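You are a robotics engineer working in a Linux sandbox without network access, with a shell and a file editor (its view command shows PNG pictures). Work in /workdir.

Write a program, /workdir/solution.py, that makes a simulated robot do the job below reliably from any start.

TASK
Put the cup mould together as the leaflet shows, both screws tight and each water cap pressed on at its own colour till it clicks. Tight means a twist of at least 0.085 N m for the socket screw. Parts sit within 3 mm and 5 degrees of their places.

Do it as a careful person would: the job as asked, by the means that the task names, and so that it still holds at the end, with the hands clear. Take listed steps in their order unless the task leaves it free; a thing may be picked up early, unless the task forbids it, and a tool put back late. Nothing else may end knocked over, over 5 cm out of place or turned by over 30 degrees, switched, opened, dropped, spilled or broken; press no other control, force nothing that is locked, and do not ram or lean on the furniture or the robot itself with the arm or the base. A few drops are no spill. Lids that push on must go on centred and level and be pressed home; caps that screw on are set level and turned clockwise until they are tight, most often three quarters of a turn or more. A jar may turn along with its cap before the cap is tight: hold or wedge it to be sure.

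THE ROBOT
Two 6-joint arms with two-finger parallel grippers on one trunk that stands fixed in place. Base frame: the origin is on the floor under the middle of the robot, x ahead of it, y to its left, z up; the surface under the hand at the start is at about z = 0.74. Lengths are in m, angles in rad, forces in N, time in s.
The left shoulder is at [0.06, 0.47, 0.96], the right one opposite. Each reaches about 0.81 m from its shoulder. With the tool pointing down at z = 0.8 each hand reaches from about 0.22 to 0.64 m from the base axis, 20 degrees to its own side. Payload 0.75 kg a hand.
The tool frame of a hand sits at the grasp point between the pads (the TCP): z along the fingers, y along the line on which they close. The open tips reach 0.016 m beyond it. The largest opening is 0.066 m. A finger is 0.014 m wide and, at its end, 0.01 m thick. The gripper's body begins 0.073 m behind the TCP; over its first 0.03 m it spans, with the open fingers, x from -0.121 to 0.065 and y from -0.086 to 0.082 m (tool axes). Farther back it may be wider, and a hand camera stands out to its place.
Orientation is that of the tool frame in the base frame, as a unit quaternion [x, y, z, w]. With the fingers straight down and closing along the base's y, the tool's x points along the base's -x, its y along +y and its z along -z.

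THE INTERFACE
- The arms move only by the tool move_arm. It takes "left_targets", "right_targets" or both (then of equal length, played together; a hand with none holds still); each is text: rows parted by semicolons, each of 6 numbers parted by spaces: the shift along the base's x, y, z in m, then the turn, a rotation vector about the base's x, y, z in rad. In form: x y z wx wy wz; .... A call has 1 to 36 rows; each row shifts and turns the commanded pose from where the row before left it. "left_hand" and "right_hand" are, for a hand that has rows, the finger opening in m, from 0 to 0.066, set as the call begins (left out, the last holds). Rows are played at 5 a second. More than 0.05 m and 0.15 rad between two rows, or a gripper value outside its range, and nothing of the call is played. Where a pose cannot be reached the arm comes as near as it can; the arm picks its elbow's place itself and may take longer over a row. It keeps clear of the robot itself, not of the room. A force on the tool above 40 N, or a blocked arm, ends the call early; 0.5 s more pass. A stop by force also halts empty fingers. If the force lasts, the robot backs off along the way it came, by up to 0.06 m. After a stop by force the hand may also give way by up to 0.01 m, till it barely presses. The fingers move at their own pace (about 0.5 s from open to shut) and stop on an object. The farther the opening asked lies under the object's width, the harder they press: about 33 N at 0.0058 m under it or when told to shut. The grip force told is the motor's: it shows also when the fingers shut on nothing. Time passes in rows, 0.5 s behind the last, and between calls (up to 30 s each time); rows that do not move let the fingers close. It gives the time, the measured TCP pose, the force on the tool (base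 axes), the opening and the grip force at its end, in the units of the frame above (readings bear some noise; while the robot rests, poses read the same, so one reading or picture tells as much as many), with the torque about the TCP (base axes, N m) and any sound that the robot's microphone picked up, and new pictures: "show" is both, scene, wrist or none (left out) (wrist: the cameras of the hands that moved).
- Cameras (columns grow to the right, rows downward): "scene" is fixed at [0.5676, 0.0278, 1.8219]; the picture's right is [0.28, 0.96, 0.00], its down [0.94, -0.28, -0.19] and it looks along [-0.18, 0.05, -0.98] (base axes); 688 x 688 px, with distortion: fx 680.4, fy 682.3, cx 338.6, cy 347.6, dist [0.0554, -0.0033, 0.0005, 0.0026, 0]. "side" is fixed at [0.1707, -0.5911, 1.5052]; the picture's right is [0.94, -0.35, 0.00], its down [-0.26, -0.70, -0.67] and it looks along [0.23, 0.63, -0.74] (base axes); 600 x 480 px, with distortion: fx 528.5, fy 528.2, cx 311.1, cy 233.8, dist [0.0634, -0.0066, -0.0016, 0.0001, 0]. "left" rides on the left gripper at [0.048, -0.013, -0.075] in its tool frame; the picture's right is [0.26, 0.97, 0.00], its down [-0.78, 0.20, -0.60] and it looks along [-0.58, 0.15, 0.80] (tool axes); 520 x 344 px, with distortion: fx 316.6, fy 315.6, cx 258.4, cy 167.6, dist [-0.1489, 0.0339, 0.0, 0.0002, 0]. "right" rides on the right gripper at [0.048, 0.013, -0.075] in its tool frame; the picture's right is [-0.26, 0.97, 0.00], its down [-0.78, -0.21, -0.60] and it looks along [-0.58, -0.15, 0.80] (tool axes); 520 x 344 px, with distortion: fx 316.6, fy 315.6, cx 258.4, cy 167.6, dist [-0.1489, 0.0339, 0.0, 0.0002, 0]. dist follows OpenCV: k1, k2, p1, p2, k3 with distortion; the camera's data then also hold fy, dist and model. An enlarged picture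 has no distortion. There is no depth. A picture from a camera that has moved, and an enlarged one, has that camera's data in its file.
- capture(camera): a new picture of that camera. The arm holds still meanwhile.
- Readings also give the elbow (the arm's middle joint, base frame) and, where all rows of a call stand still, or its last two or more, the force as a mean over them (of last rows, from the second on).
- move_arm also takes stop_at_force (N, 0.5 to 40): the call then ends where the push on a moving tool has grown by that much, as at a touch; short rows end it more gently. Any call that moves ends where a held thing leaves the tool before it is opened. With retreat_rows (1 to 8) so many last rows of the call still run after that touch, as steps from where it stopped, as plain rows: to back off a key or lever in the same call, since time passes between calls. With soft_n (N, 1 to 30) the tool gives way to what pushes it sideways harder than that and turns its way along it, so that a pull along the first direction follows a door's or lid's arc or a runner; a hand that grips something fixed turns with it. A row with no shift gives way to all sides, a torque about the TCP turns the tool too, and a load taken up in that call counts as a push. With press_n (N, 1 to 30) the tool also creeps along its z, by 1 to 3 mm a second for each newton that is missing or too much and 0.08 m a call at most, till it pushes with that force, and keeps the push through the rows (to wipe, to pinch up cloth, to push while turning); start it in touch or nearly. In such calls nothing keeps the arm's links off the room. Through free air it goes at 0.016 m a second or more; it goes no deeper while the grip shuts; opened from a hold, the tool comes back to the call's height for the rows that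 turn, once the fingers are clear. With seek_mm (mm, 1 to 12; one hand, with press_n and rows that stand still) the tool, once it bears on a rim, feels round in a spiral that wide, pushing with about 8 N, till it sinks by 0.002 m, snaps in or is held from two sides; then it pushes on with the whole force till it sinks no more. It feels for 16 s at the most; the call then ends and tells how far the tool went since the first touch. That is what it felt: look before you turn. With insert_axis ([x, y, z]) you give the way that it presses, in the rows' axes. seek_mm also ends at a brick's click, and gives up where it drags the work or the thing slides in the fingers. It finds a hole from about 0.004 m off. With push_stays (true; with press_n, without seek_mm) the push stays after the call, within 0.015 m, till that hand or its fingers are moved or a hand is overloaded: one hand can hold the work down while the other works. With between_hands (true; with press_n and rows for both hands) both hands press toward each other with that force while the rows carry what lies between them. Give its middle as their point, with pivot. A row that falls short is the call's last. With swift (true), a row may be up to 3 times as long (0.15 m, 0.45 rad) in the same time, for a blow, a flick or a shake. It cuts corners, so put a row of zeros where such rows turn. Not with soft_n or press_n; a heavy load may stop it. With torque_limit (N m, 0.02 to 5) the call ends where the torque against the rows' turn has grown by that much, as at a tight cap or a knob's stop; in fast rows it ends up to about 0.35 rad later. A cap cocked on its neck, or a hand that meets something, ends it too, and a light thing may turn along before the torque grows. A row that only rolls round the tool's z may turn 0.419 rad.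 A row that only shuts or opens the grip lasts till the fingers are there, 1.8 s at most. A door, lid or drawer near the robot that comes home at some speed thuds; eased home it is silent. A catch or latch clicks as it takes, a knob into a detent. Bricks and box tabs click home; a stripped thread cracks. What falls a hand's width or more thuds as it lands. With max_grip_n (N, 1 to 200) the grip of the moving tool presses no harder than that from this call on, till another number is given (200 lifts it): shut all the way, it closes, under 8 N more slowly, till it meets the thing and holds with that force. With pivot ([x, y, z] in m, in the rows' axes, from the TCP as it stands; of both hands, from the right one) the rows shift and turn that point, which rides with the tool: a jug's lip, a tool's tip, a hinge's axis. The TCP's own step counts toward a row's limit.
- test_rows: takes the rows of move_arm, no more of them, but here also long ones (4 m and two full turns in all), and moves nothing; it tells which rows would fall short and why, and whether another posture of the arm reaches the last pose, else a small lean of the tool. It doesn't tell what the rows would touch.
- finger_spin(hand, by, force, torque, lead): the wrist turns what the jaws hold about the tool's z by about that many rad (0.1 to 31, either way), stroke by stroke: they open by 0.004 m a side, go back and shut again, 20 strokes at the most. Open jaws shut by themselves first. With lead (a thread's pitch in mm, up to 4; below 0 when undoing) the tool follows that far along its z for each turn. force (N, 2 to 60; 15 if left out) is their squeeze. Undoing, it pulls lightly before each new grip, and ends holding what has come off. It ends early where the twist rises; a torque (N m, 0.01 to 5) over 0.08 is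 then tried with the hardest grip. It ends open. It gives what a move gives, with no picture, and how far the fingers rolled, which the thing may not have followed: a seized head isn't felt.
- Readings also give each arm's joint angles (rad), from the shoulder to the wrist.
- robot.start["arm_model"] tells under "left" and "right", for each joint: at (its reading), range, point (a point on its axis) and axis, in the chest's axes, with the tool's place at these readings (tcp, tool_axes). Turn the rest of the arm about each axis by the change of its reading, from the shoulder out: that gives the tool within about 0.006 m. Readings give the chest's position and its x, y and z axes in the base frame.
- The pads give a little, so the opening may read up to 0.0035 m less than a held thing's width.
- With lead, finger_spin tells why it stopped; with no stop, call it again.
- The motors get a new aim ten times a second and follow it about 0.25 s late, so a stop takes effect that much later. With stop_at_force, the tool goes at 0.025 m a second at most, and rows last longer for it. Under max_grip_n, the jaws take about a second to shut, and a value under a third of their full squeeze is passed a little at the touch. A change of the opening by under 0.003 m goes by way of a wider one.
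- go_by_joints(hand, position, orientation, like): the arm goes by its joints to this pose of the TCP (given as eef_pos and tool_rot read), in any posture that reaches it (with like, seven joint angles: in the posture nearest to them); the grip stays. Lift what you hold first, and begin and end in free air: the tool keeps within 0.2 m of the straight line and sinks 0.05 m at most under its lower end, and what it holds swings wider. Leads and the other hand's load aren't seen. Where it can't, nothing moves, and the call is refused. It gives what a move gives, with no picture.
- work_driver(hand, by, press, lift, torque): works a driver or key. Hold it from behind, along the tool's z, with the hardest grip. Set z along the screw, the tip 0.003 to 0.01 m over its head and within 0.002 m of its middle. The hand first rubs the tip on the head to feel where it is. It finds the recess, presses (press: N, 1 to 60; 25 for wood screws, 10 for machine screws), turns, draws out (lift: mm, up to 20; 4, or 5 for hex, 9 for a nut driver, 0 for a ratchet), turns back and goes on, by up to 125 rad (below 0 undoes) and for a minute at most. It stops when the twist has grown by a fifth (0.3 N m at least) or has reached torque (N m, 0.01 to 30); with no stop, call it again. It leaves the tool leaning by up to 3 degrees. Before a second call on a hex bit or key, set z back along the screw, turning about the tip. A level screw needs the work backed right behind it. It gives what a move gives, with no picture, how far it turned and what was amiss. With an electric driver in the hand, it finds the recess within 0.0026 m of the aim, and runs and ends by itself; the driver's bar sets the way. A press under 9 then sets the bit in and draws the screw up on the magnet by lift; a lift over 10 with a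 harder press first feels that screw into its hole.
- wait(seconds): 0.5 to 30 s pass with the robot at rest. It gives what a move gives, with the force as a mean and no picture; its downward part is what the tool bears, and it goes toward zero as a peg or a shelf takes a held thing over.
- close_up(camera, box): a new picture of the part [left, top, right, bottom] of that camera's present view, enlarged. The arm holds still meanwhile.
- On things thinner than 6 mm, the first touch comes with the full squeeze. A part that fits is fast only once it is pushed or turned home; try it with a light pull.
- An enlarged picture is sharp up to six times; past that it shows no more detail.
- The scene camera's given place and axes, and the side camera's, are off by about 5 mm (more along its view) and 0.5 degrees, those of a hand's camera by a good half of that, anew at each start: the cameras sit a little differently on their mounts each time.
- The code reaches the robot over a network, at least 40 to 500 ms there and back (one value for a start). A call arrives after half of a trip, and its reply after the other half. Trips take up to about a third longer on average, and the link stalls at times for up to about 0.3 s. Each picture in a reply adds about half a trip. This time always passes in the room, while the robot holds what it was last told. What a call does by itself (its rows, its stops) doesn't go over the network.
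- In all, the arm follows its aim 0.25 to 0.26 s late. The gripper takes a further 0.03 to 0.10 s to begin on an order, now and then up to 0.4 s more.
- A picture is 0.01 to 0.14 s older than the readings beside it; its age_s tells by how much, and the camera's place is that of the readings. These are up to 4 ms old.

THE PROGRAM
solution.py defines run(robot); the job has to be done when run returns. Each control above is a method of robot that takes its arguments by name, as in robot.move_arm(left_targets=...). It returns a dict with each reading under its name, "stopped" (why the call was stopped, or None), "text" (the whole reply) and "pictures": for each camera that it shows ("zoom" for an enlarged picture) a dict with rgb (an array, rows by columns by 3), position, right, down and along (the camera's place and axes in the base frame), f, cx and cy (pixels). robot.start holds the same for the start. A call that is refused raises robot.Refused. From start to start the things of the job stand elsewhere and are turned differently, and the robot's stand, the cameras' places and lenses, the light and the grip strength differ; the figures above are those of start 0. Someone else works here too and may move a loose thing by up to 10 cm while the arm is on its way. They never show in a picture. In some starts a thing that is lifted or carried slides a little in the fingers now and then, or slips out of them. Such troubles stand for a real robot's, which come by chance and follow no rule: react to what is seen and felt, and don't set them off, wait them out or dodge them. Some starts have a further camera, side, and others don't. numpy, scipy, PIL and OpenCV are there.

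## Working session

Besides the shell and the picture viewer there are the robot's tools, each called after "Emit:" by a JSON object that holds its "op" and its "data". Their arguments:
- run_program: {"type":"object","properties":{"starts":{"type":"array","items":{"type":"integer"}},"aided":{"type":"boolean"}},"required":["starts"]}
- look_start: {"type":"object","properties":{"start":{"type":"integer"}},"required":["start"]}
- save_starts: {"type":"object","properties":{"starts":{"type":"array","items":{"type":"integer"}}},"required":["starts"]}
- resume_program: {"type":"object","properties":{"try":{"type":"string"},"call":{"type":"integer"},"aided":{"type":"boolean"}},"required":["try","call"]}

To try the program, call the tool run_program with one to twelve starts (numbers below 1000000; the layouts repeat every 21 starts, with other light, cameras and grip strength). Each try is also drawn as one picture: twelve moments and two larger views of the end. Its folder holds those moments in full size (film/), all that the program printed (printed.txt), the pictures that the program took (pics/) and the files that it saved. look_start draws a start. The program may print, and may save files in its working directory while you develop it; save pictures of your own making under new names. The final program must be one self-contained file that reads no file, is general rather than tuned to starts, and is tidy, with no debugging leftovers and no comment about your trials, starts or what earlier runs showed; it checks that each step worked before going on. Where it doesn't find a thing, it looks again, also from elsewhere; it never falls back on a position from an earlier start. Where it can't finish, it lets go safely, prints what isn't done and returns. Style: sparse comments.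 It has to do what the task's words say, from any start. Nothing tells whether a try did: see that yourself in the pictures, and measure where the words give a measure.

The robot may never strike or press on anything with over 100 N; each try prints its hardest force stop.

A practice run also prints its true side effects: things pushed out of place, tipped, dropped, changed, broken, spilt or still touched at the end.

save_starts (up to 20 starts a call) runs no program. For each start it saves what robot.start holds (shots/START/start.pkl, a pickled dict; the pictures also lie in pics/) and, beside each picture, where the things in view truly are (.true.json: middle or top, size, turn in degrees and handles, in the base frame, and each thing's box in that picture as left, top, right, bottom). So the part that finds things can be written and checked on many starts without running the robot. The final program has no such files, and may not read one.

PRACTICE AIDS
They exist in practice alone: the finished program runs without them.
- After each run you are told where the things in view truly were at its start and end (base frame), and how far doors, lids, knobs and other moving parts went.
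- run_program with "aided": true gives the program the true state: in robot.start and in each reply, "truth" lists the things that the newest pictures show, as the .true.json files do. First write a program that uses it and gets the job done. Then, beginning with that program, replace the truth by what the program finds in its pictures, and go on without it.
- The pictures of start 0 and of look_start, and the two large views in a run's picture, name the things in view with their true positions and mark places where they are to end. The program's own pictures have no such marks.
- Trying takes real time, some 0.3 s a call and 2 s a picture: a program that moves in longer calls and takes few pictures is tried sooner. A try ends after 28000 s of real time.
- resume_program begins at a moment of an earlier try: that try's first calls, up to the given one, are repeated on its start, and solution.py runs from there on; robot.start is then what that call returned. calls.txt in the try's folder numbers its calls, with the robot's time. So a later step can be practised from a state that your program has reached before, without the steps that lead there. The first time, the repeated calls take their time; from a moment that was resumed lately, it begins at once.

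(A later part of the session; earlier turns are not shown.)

```bash
cd /workdir && ls && wc -l solution.py src/*.py dev/x_tight.py && cat dev/x_tight.py
```

```text
dev
my
pics
runs
shots
solution.py
src
src_ctx4
src_ctx5
src_ctx6
start0
  2086 solution.py
   354 src/arm.py
    31 src/exp_common.py
    33 src/exp_common2.py
   120 src/find.py
   399 src/job.py
    98 src/kin.py
   173 src/order.py
    49 src/parts.py
   222 src/plan.py
   139 src/shapes.py
   177 src/vision.py
   231 src/world.py
    73 dev/x_tight.py
  4185 total


def experiment(job, arm, screw, hold, yaws):
    if hold.lean > 0.01 or hasattr(job, "tested"):
        return
    job.tested = True
    p, yaw = np.r_[screw.T[:2, 3], TABLE], yaws[len(yaws) // 2 - 2]

    def at(tip, x=0.0012):
        R = tool_rot(yaw)
        return pose(R, p + (0.084 + tip + 0.0153) * UP - R[:, 0] * x)

    def roll(tag, angle, n, **k):
        q0 = arm.q
        try:
            if k.get("swift"):
                axis = arm.aim[:3, 2] * angle / n
                arm.aim = arm.aim @ pose(rz(angle))
                arm.call(job.robot.move_arm, **{arm.side + "_targets": ";".join(["0 0 0 %.5f %.5f %.5f" % tuple(axis)] * n + ["0 0 0 0 0 0"] * 2)}, swift=True)
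                if arm.reading["stopped"]:
                    arm.lose_aim()
            else:
                arm.play([arm.aim @ pose(rz(angle * (i + 1) / n)) for i in range(n)] + [arm.aim @ pose(rz(angle))] * 3, **k)
            s = "ran"
        except Stop as e:
            s = "STOP"
        log("  roll", tag, k, s, ((arm.q - q0) * 1e3).round(), arm.read("wrist_torque"), arm.width, arm.read("gripper_force"),
            "lag", round((ik(arm.side, arm.aim) - arm.q)[5] * 1e3, 1))

    arm.line(at(0.014), 0.02)
    for k in ["open", {}, "open", {}] + [{"torque_limit": l} for l in (0.04, 0.06, 0.08, 0.1, 0.12)] + [0.06, 0.085, 0.11, 0.15, None, {"swift": True}, {}, "end"]:
        view = job.sight(arm, screw)
        DATA.append((f"before {k}", screw.turned, screw.T.copy(), view, arm.enlarge(view, apply(screw.T, 0.024 * UP), 0.03)))
        if k == "end":
            break
        try:
            arm.line(at(0.003), 0.004)
            arm.settle(at(0.0013), p + 0.087 * UP, np.array([0.0006, 0.0006, 0.0005, 0.02, 0.02, 0.05]), 6)
            e = (inv(arm.tool()) @ np.r_[p + 0.09 * UP, 1])[:3] * 1e3
            if k == "open":
                roll("open", 0.5, 10)
            elif isinstance(k, dict):
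                arm.relax(0)
                roll(f"at {e.round(1)}", 0.8 if k.get("swift") else 0.5, 2 if k.get("swift") else 10, **k)
            else:
                arm.relax()
                arm.call(job.robot.finger_spin, hand=arm.side, by=0.8, force=60, lead=0.01, **({"torque": k} if k else {}))
                log("  spin", k, e.round(1), arm.reading["stopped"], arm.reading.get("fingers rolled"))
                arm.lose_aim()
        except Stop as s:
            log("  stop", s)
        arm.relax(0.024)
        arm.line(raised(arm.tool(), 0.012), 0.006, free=False)
        arm.line(at(0.014), 0.02)


Job.experiment = experiment


def run(robot):
    LOGFILE.append(open("log.txt", "w"))
    robot = Counted(robot)
    try:
        job = Job(robot)
        WORLD.append(job.world)
        job.work()
    except Exception:
        traceback.print_exc(file=LOGFILE[0])
        NOTES.append(traceback.format_exc()[-300:])
    log("NOTE end")
    dump()
    LOGFILE[0].close()
    print("\n".join(NOTES[-14:]))
```

Emit:
{"op": "run_program", "data": {"starts": [6,2,0,5,13]}}

```text
start 6: the program ran to its end; ended at 2191 s after 1132 calls; force stops 0; side effects: none; picture: runs/018_start6/film.png
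truly, at the start (base frame, m): blue stripper plate middle [0.363, 0.371, 0.745], turned -130.0 degrees; thick cavity plate middle [0.485, 0.408, 0.754], turned -86.0 degrees; black runner plate middle [0.595, 0.367, 0.747], turned 83.0 degrees; guide pillar middle [0.597, 0.18, 0.779], turned -90.0 degrees; copper core middle [0.42, -0.338, 0.767], turned -47.0 degrees; brass stripper ring middle [0.549, -0.007, 0.745], turned -61.0 degrees; steel cavity insert middle [0.301, -0.065, 0.76], turned -18.0 degrees; guide pillar middle [0.597, 0.135, 0.779], turned -90.0 degrees; copper core middle [0.502, -0.098, 0.767], turned 172.0 degrees; brass stripper ring middle [0.479, -0.198, 0.745], turned 115.0 degrees; steel cavity insert middle [0.369, 0.176, 0.76], turned -25.0 degrees; sprue bush middle [0.4, 0.309, 0.753], turned 27.0 degrees; wide locating ring middle [0.4, -0.101, 0.746], turned -160.0 degrees; socket screw middle [0.55, 0.106, 0.752], turned 33.0 degrees; socket screw middle [0.641, 0.064, 0.752], turned 163.0 degrees; blue water cap middle [0.482, 0.238, 0.753], turned 68.0 degrees
truly, at the end (base frame, m): blue stripper plate middle [0.46, 0.08, 0.777], turned 90.0 degrees; thick cavity plate middle [0.459, 0.081, 0.796], turned -90.0 degrees; black runner plate middle [0.459, 0.081, 0.817], turned 90.0 degrees; guide pillar middle [0.46, 0.008, 0.787], turned -124.0 degrees; copper core middle [0.46, 0.11, 0.779], turned -69.0 degrees; brass stripper ring middle [0.461, 0.11, 0.777], turned -46.0 degrees; steel cavity insert middle [0.459, 0.051, 0.802], turned 2.0 degrees; guide pillar middle [0.46, 0.152, 0.787], turned -101.0 degrees; copper core middle [0.46, 0.05, 0.779], turned 177.0 degrees; brass stripper ring middle [0.46, 0.05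, 0.777], turned 99.0 degrees; steel cavity insert middle [0.459, 0.111, 0.802], turned -17.0 degrees; sprue bush middle [0.459, 0.081, 0.823], turned 5.0 degrees; wide locating ring middle [0.459, 0.082, 0.83], turned -147.0 degrees; socket screw middle [0.442, 0.138, 0.818], turned 25.0 degrees; socket screw middle [0.476, 0.024, 0.818], turned 112.0 degrees; blue water cap middle [0.424, 0.192, 0.766], turned 82.0 degrees
[172 p56 400s 497r] TROUBLE the left arm was stopped: stopped in row 15 (left hand): the held thing left the tool; the commanded p
[490 p148 982s 1218r] NOTE slow fit screw 5
[966 p243 1871s 2360r] TROUBLE the collar is not where it was
[1126 p285 2173s 2955r] NOTE slow fit blue cap 3
[1132 p286 2191s 2970r] NOTE end

start 2: the program ran to its end; ended at 737 s after 344 calls; force stops 0; side effects: none; picture: runs/018_start2/film.png
truly, at the start (base frame, m): blue stripper plate middle [0.28, 0.188, 0.745], turned -126.0 degrees; thick cavity plate middle [0.395, 0.244, 0.754], turned -90.0 degrees; black runner plate middle [0.523, 0.18, 0.747], turned 91.0 degrees; guide pillar middle [0.547, 0.03, 0.779], turned -90.0 degrees; copper core middle [0.568, -0.422, 0.767], turned -38.0 degrees; brass stripper ring middle [0.305, -0.435, 0.745], turned 146.0 degrees; steel cavity insert middle [0.299, -0.175, 0.76], turned 26.0 degrees; guide pillar middle [0.547, -0.015, 0.779], turned -90.0 degrees; copper core middle [0.486, -0.08, 0.767], turned -149.0 degrees; brass stripper ring middle [0.611, -0.106, 0.745], turned 89.0 degrees; steel cavity insert middle [0.291, -0.35, 0.76], turned 79.0 degrees; sprue bush middle [0.378, -0.296, 0.753], turned -166.0 degrees; wide locating ring middle [0.476, -0.477, 0.746], turned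 -97.0 degrees; socket screw middle [0.441, -0.24, 0.752], turned -78.0 degrees; socket screw middle [0.499, -0.283, 0.752], turned -34.0 degrees; blue water cap middle [0.276, 0.046, 0.753], turned 91.0 degrees
truly, at the end (base frame, m): blue stripper plate middle [0.41, -0.07, 0.777], turned -90.0 degrees; thick cavity plate middle [0.395, 0.244, 0.754], turned -90.0 degrees; black runner plate middle [0.523, 0.18, 0.747], turned 91.0 degrees; guide pillar middle [0.41, 0.002, 0.787], turned -101.0 degrees; copper core middle [0.41, -0.1, 0.779], turned 37.0 degrees; brass stripper ring middle [0.41, -0.1, 0.777], turned -176.0 degrees; steel cavity insert middle [0.299, -0.175, 0.76], turned 26.0 degrees; guide pillar middle [0.41, -0.142, 0.787], turned -56.0 degrees; copper core middle [0.41, -0.04, 0.779], turned -143.0 degrees; brass stripper ring middle [0.41, -0.04, 0.777], turned 114.0 degrees; steel cavity insert middle [0.291, -0.35, 0.76], turned 79.0 degrees; sprue bush middle [0.378, -0.296, 0.753], turned -166.0 degrees; wide locating ring middle [0.476, -0.477, 0.746], turned -97.0 degrees; socket screw middle [0.441, -0.24, 0.752], turned -78.0 degrees; socket screw middle [0.499, -0.283, 0.752], turned -34.0 degrees; blue water cap middle [0.276, 0.046, 0.753], turned 91.0 degrees
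[326 p94 688s 809r] TROUBLE the stripper has slipped from the fingers
[343 p104 736s 859r] TROUBLE the right arm was stopped: stopped in row 33 (right hand): the arm was blocked (arm near the robot's b
n work
    self.assemble()
    ~~~~~~~~~~~~~^^
  File "solution.py", line 1985, in assemble
    self.recover()
    ~~~~~~~~~~~~^^
  File "solution.py", line 1964, in recover
    self.world.things.remove(self.wanted)
    ~~~~~~~~~~~~~~~~~~~~~~~~^^^^^^^^^^^^^
ValueError: list.remove(x): x not in list

[344 p104 737s 860r] NOTE end

start 0: the program ran to its end; ended at 1319 s after 597 calls; force stops 1, the hardest at 40 N; side effects: none; picture: runs/018_start0/film.png
truly, at the start (base frame, m): blue stripper plate middle [0.368, 0.351, 0.745], turned -122.0 degrees; thick cavity plate middle [0.489, 0.409, 0.754], turned 83.0 degrees; black runner plate middle [0.637, 0.32, 0.747], turned -10.0 degrees; guide pillar middle [0.597, 0.13, 0.779], turned -90.0 degrees; copper core middle [0.644, -0.021, 0.767], turned -69.0 degrees; brass stripper ring middle [0.417, -0.334, 0.745], turned -136.0 degrees; steel cavity insert middle [0.394, -0.19, 0.76], turned -135.0 degrees; guide pillar middle [0.597, 0.085, 0.779], turned -90.0 degrees; copper core middle [0.505, -0.291, 0.767], turned -154.0 degrees; brass stripper ring middle [0.35, -0.086, 0.745], turned -11.0 degrees; steel cavity insert middle [0.285, 0.012, 0.76], turned -11.0 degrees; sprue bush middle [0.436, 0.209, 0.753], turned 20.0 degrees; wide locating ring middle [0.363, 0.005, 0.746], turned 148.0 degrees; socket screw middle [0.578, 0.049, 0.752], turned -61.0 degrees; socket screw middle [0.55, 0.013, 0.752], turned -140.0 degrees; blue water cap middle [0.295, 0.174, 0.753],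 turned 72.0 degrees
truly, at the end (base frame, m): blue stripper plate middle [0.46, 0.031, 0.777], turned 90.0 degrees; thick cavity plate middle [0.46, 0.031, 0.796], turned 90.0 degrees; black runner plate middle [0.46, 0.031, 0.817], turned -90.0 degrees; guide pillar middle [0.46, 0.102, 0.787], turned -101.0 degrees; copper core middle [0.46, 0.06, 0.779], turned -77.0 degrees; brass stripper ring middle [0.46, 0.0, 0.777], turned -53.0 degrees; steel cavity insert middle [0.459, 0.001, 0.802], turned -108.0 degrees; guide pillar middle [0.46, -0.042, 0.787], turned -124.0 degrees; copper core middle [0.46, -0.001, 0.779], turned -124.0 degrees; brass stripper ring middle [0.46, 0.06, 0.777], turned 3.0 degrees; steel cavity insert middle [0.459, 0.061, 0.802], turned 4.0 degrees; sprue bush middle [0.436, 0.209, 0.753], turned 20.0 degrees; wide locating ring middle [0.363, 0.005, 0.746], turned 148.0 degrees; socket screw middle [0.57, 0.013, 0.744], turned 95.0 degrees; socket screw middle [0.392, 0.061, 0.744], turned 150.0 degrees; blue water cap middle [0.295, 0.174, 0.753], turned 72.0 degrees
[211 p62 478s 534r] TROUBLE the pillar is not where it was
[259 p76 573s 625r] NOTE slow fit pillar 3
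[303 p88 658s 723r] NOTE slow fit stripper 3
[324 p91 701s 755r] TROUBLE the left arm was stopped: stopped in row 2 (left hand): the force on the tool passed its limit at 40 N
[498 p139 1047s 1212r] TROUBLE the left arm was stopped: stopped in row 4 (left hand): the held thing left the tool; the commanded po
[517 p150 1097s 1266r] TROUBLE the screw is not where it was
[536 p161 1151s 1328r] TROUBLE the screw is not where it was
[555 p172 1202s 1382r] TROUBLE the screw is not where it was
[574 p183 1252s 1430r] TROUBLE the screw is not where it was
[593 p194 1305s 1489r] TROUBLE the screw is not where it was
[593 p194 1305s 1489r] NOTE gave up: the screw is not where it was
[597 p194 1319s 1501r] NOTE end

start 5: the program ran to its end; ended at 1117 s after 492 calls; force stops 0; side effects: none; picture: runs/018_start5/film.png
truly, at the start (base frame, m): blue stripper plate middle [0.386, 0.541, 0.745], turned 99.0 degrees; thick cavity plate middle [0.504, 0.525, 0.754], turned 109.0 degrees; black runner plate middle [0.703, 0.518, 0.747], turned 79.0 degrees; guide pillar middle [0.647, 0.28, 0.779], turned -90.0 degrees; copper core middle [0.413, 0.205, 0.767], turned 102.0 degrees; brass stripper ring middle [0.409, 0.287, 0.745], turned -75.0 degrees; steel cavity insert middle [0.568, -0.244, 0.76], turned 109.0 degrees; guide pillar middle [0.647, 0.235, 0.779], turned -90.0 degrees; copper core middle [0.439, 0.071, 0.767], turned 117.0 degrees; brass stripper ring middle [0.478, -0.026, 0.745], turned -127.0 degrees; steel cavity insert middle [0.496, -0.101, 0.76], turned -112.0 degrees; sprue bush middle [0.464, 0.009, 0.753], turned 104.0 degrees; wide locating ring middle [0.352, 0.38, 0.746], turned 42.0 degrees; socket screw middle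 [0.612, 0.01, 0.752], turned -158.0 degrees; socket screw middle [0.552, -0.026, 0.752], turned 90.0 degrees; blue water cap middle [0.466, 0.394, 0.753], turned 55.0 degrees
truly, at the end (base frame, m): blue stripper plate middle [0.51, 0.18, 0.777], turned -90.0 degrees; thick cavity plate middle [0.51, 0.18, 0.796], turned 90.0 degrees; black runner plate middle [0.701, 0.516, 0.747], turned 79.0 degrees; guide pillar middle [0.51, 0.108, 0.787], turned -115.0 degrees; copper core middle [0.51, 0.21, 0.779], turned 110.0 degrees; brass stripper ring middle [0.51, 0.211, 0.777], turned -75.0 degrees; steel cavity insert middle [0.51, 0.211, 0.802], turned -166.0 degrees; guide pillar middle [0.51, 0.252, 0.787], turned -91.0 degrees; copper core middle [0.51, 0.151, 0.779], turned 124.0 degrees; brass stripper ring middle [0.51, 0.151, 0.777], turned -97.0 degrees; steel cavity insert middle [0.51, 0.15, 0.802], turned -60.0 degrees; sprue bush middle [0.464, 0.009, 0.753], turned 104.0 degrees; wide locating ring middle [0.352, 0.38, 0.746], turned 42.0 degrees; socket screw middle [0.612, 0.01, 0.752], turned -158.0 degrees; socket screw middle [0.552, -0.026, 0.752], turned 90.0 degrees; blue water cap middle [0.466, 0.394, 0.753], turned 55.0 degrees
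[237 p72 548s 624r] TROUBLE the left arm was stopped: stopped in row 16 (left hand): the held thing left the tool; the commanded p
[404 p113 912s 1033r] TROUBLE the fingers missed the runner
[424 p116 956s 1071r] TROUBLE the fingers missed the runner
[442 p119 996s 1104r] TROUBLE the fingers missed the runner
[456 p122 1030s 1132r] TROUBLE the fingers missed the runner
[469 p125 1063s 1160r] TROUBLE the fingers missed the runner
[489 p128 1106s 1208r] TROUBLE the fingers missed the runner
[489 p128 1106s 1208r] NOTE gave up: the fingers missed the runner
[492 p128 1117s 1218r] NOTE end

start 13: the program ran to its end; ended at 1326 s after 620 calls; force stops 0; side effects: none; picture: runs/018_start13/film.png
truly, at the start (base frame, m): blue stripper plate middle [0.401, 0.331, 0.745], turned 98.0 degrees; thick cavity plate middle [0.501, 0.523, 0.754], turned 88.0 degrees; black runner plate middle [0.676, 0.468, 0.747], turned -18.0 degrees; guide pillar middle [0.647, 0.23, 0.779], turned -90.0 degrees; copper core middle [0.636, -0.231, 0.767], turned 138.0 degrees; brass stripper ring middle [0.592, 0.121, 0.745], turned -49.0 degrees; steel cavity insert middle [0.343, -0.057, 0.76], turned 150.0 degrees; guide pillar middle [0.647, 0.185, 0.779], turned -90.0 degrees; copper core middle [0.353, -0.138, 0.767], turned -69.0 degrees; brass stripper ring middle [0.412, 0.018, 0.745], turned -59.0 degrees; steel cavity insert middle [0.414, -0.074, 0.76], turned 156.0 degrees; sprue bush middle [0.491, 0.353, 0.753], turned -124.0 degrees; wide locating ring middle [0.383, 0.153, 0.746], turned 123.0 degrees; socket screw middle [0.676, 0.152, 0.752], turned 176.0 degrees; socket screw middle [0.634, -0.032, 0.752], turned 138.0 degrees; blue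 water cap middle [0.33, 0.289, 0.753], turned 57.0 degrees
truly, at the end (base frame, m): blue stripper plate middle [0.51, 0.13, 0.777], turned 90.0 degrees; thick cavity plate middle [0.509, 0.131, 0.796], turned -90.0 degrees; black runner plate middle [0.509, 0.13, 0.817], turned -91.0 degrees; guide pillar middle [0.509, 0.058, 0.787], turned -115.0 degrees; copper core middle [0.51, 0.101, 0.779], turned -162.0 degrees; brass stripper ring middle [0.51, 0.1, 0.777], turned -75.0 degrees; steel cavity insert middle [0.509, 0.16, 0.802], turned -179.0 degrees; guide pillar middle [0.51, 0.202, 0.787], turned -101.0 degrees; copper core middle [0.51, 0.16, 0.779], turned -15.0 degrees; brass stripper ring middle [0.51, 0.16, 0.777], turned -39.0 degrees; steel cavity insert middle [0.509, 0.101, 0.802], turned 169.0 degrees; sprue bush middle [0.491, 0.353, 0.753], turned -124.0 degrees; wide locating ring middle [0.383, 0.153, 0.746], turned 123.0 degrees; socket screw middle [0.676, 0.152, 0.752], turned 176.0 degrees; socket screw middle [0.526, 0.072, 0.822], turned 144.0 degrees; blue water cap middle [0.33, 0.289, 0.753], turned 57.0 degrees
[153 p53 372s 456r] NOTE slow fit ring 6
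[354 p106 772s 850r] TROUBLE the cavity does not go in
[470 p135 1005s 1104r] TROUBLE the left arm was stopped: stopped in row 13 (left hand): the held thing left the tool; the commanded p
[517 p148 1094s 1226r] NOTE slow fit runner 3
[606 p171 1282s 1595r] NOTE slow fit screw 10
[616 p173 1314s 1629r] TROUBLE the screw is not where it was
[619 p173 1324s 1635r] TROUBLE the left arm was stopped: stopped in row 21 (left hand): the arm was blocked (arm near the robot's bod
n work
    self.assemble()
    ~~~~~~~~~~~~~^^
  File "solution.py", line 1985, in assemble
    self.recover()
    ~~~~~~~~~~~~^^
  File "solution.py", line 1964, in recover
    self.world.things.remove(self.wanted)
    ~~~~~~~~~~~~~~~~~~~~~~~~^^^^^^^^^^^^^
ValueError: list.remove(x): x not in list

[620 p173 1326s 1636r] NOTE end
```

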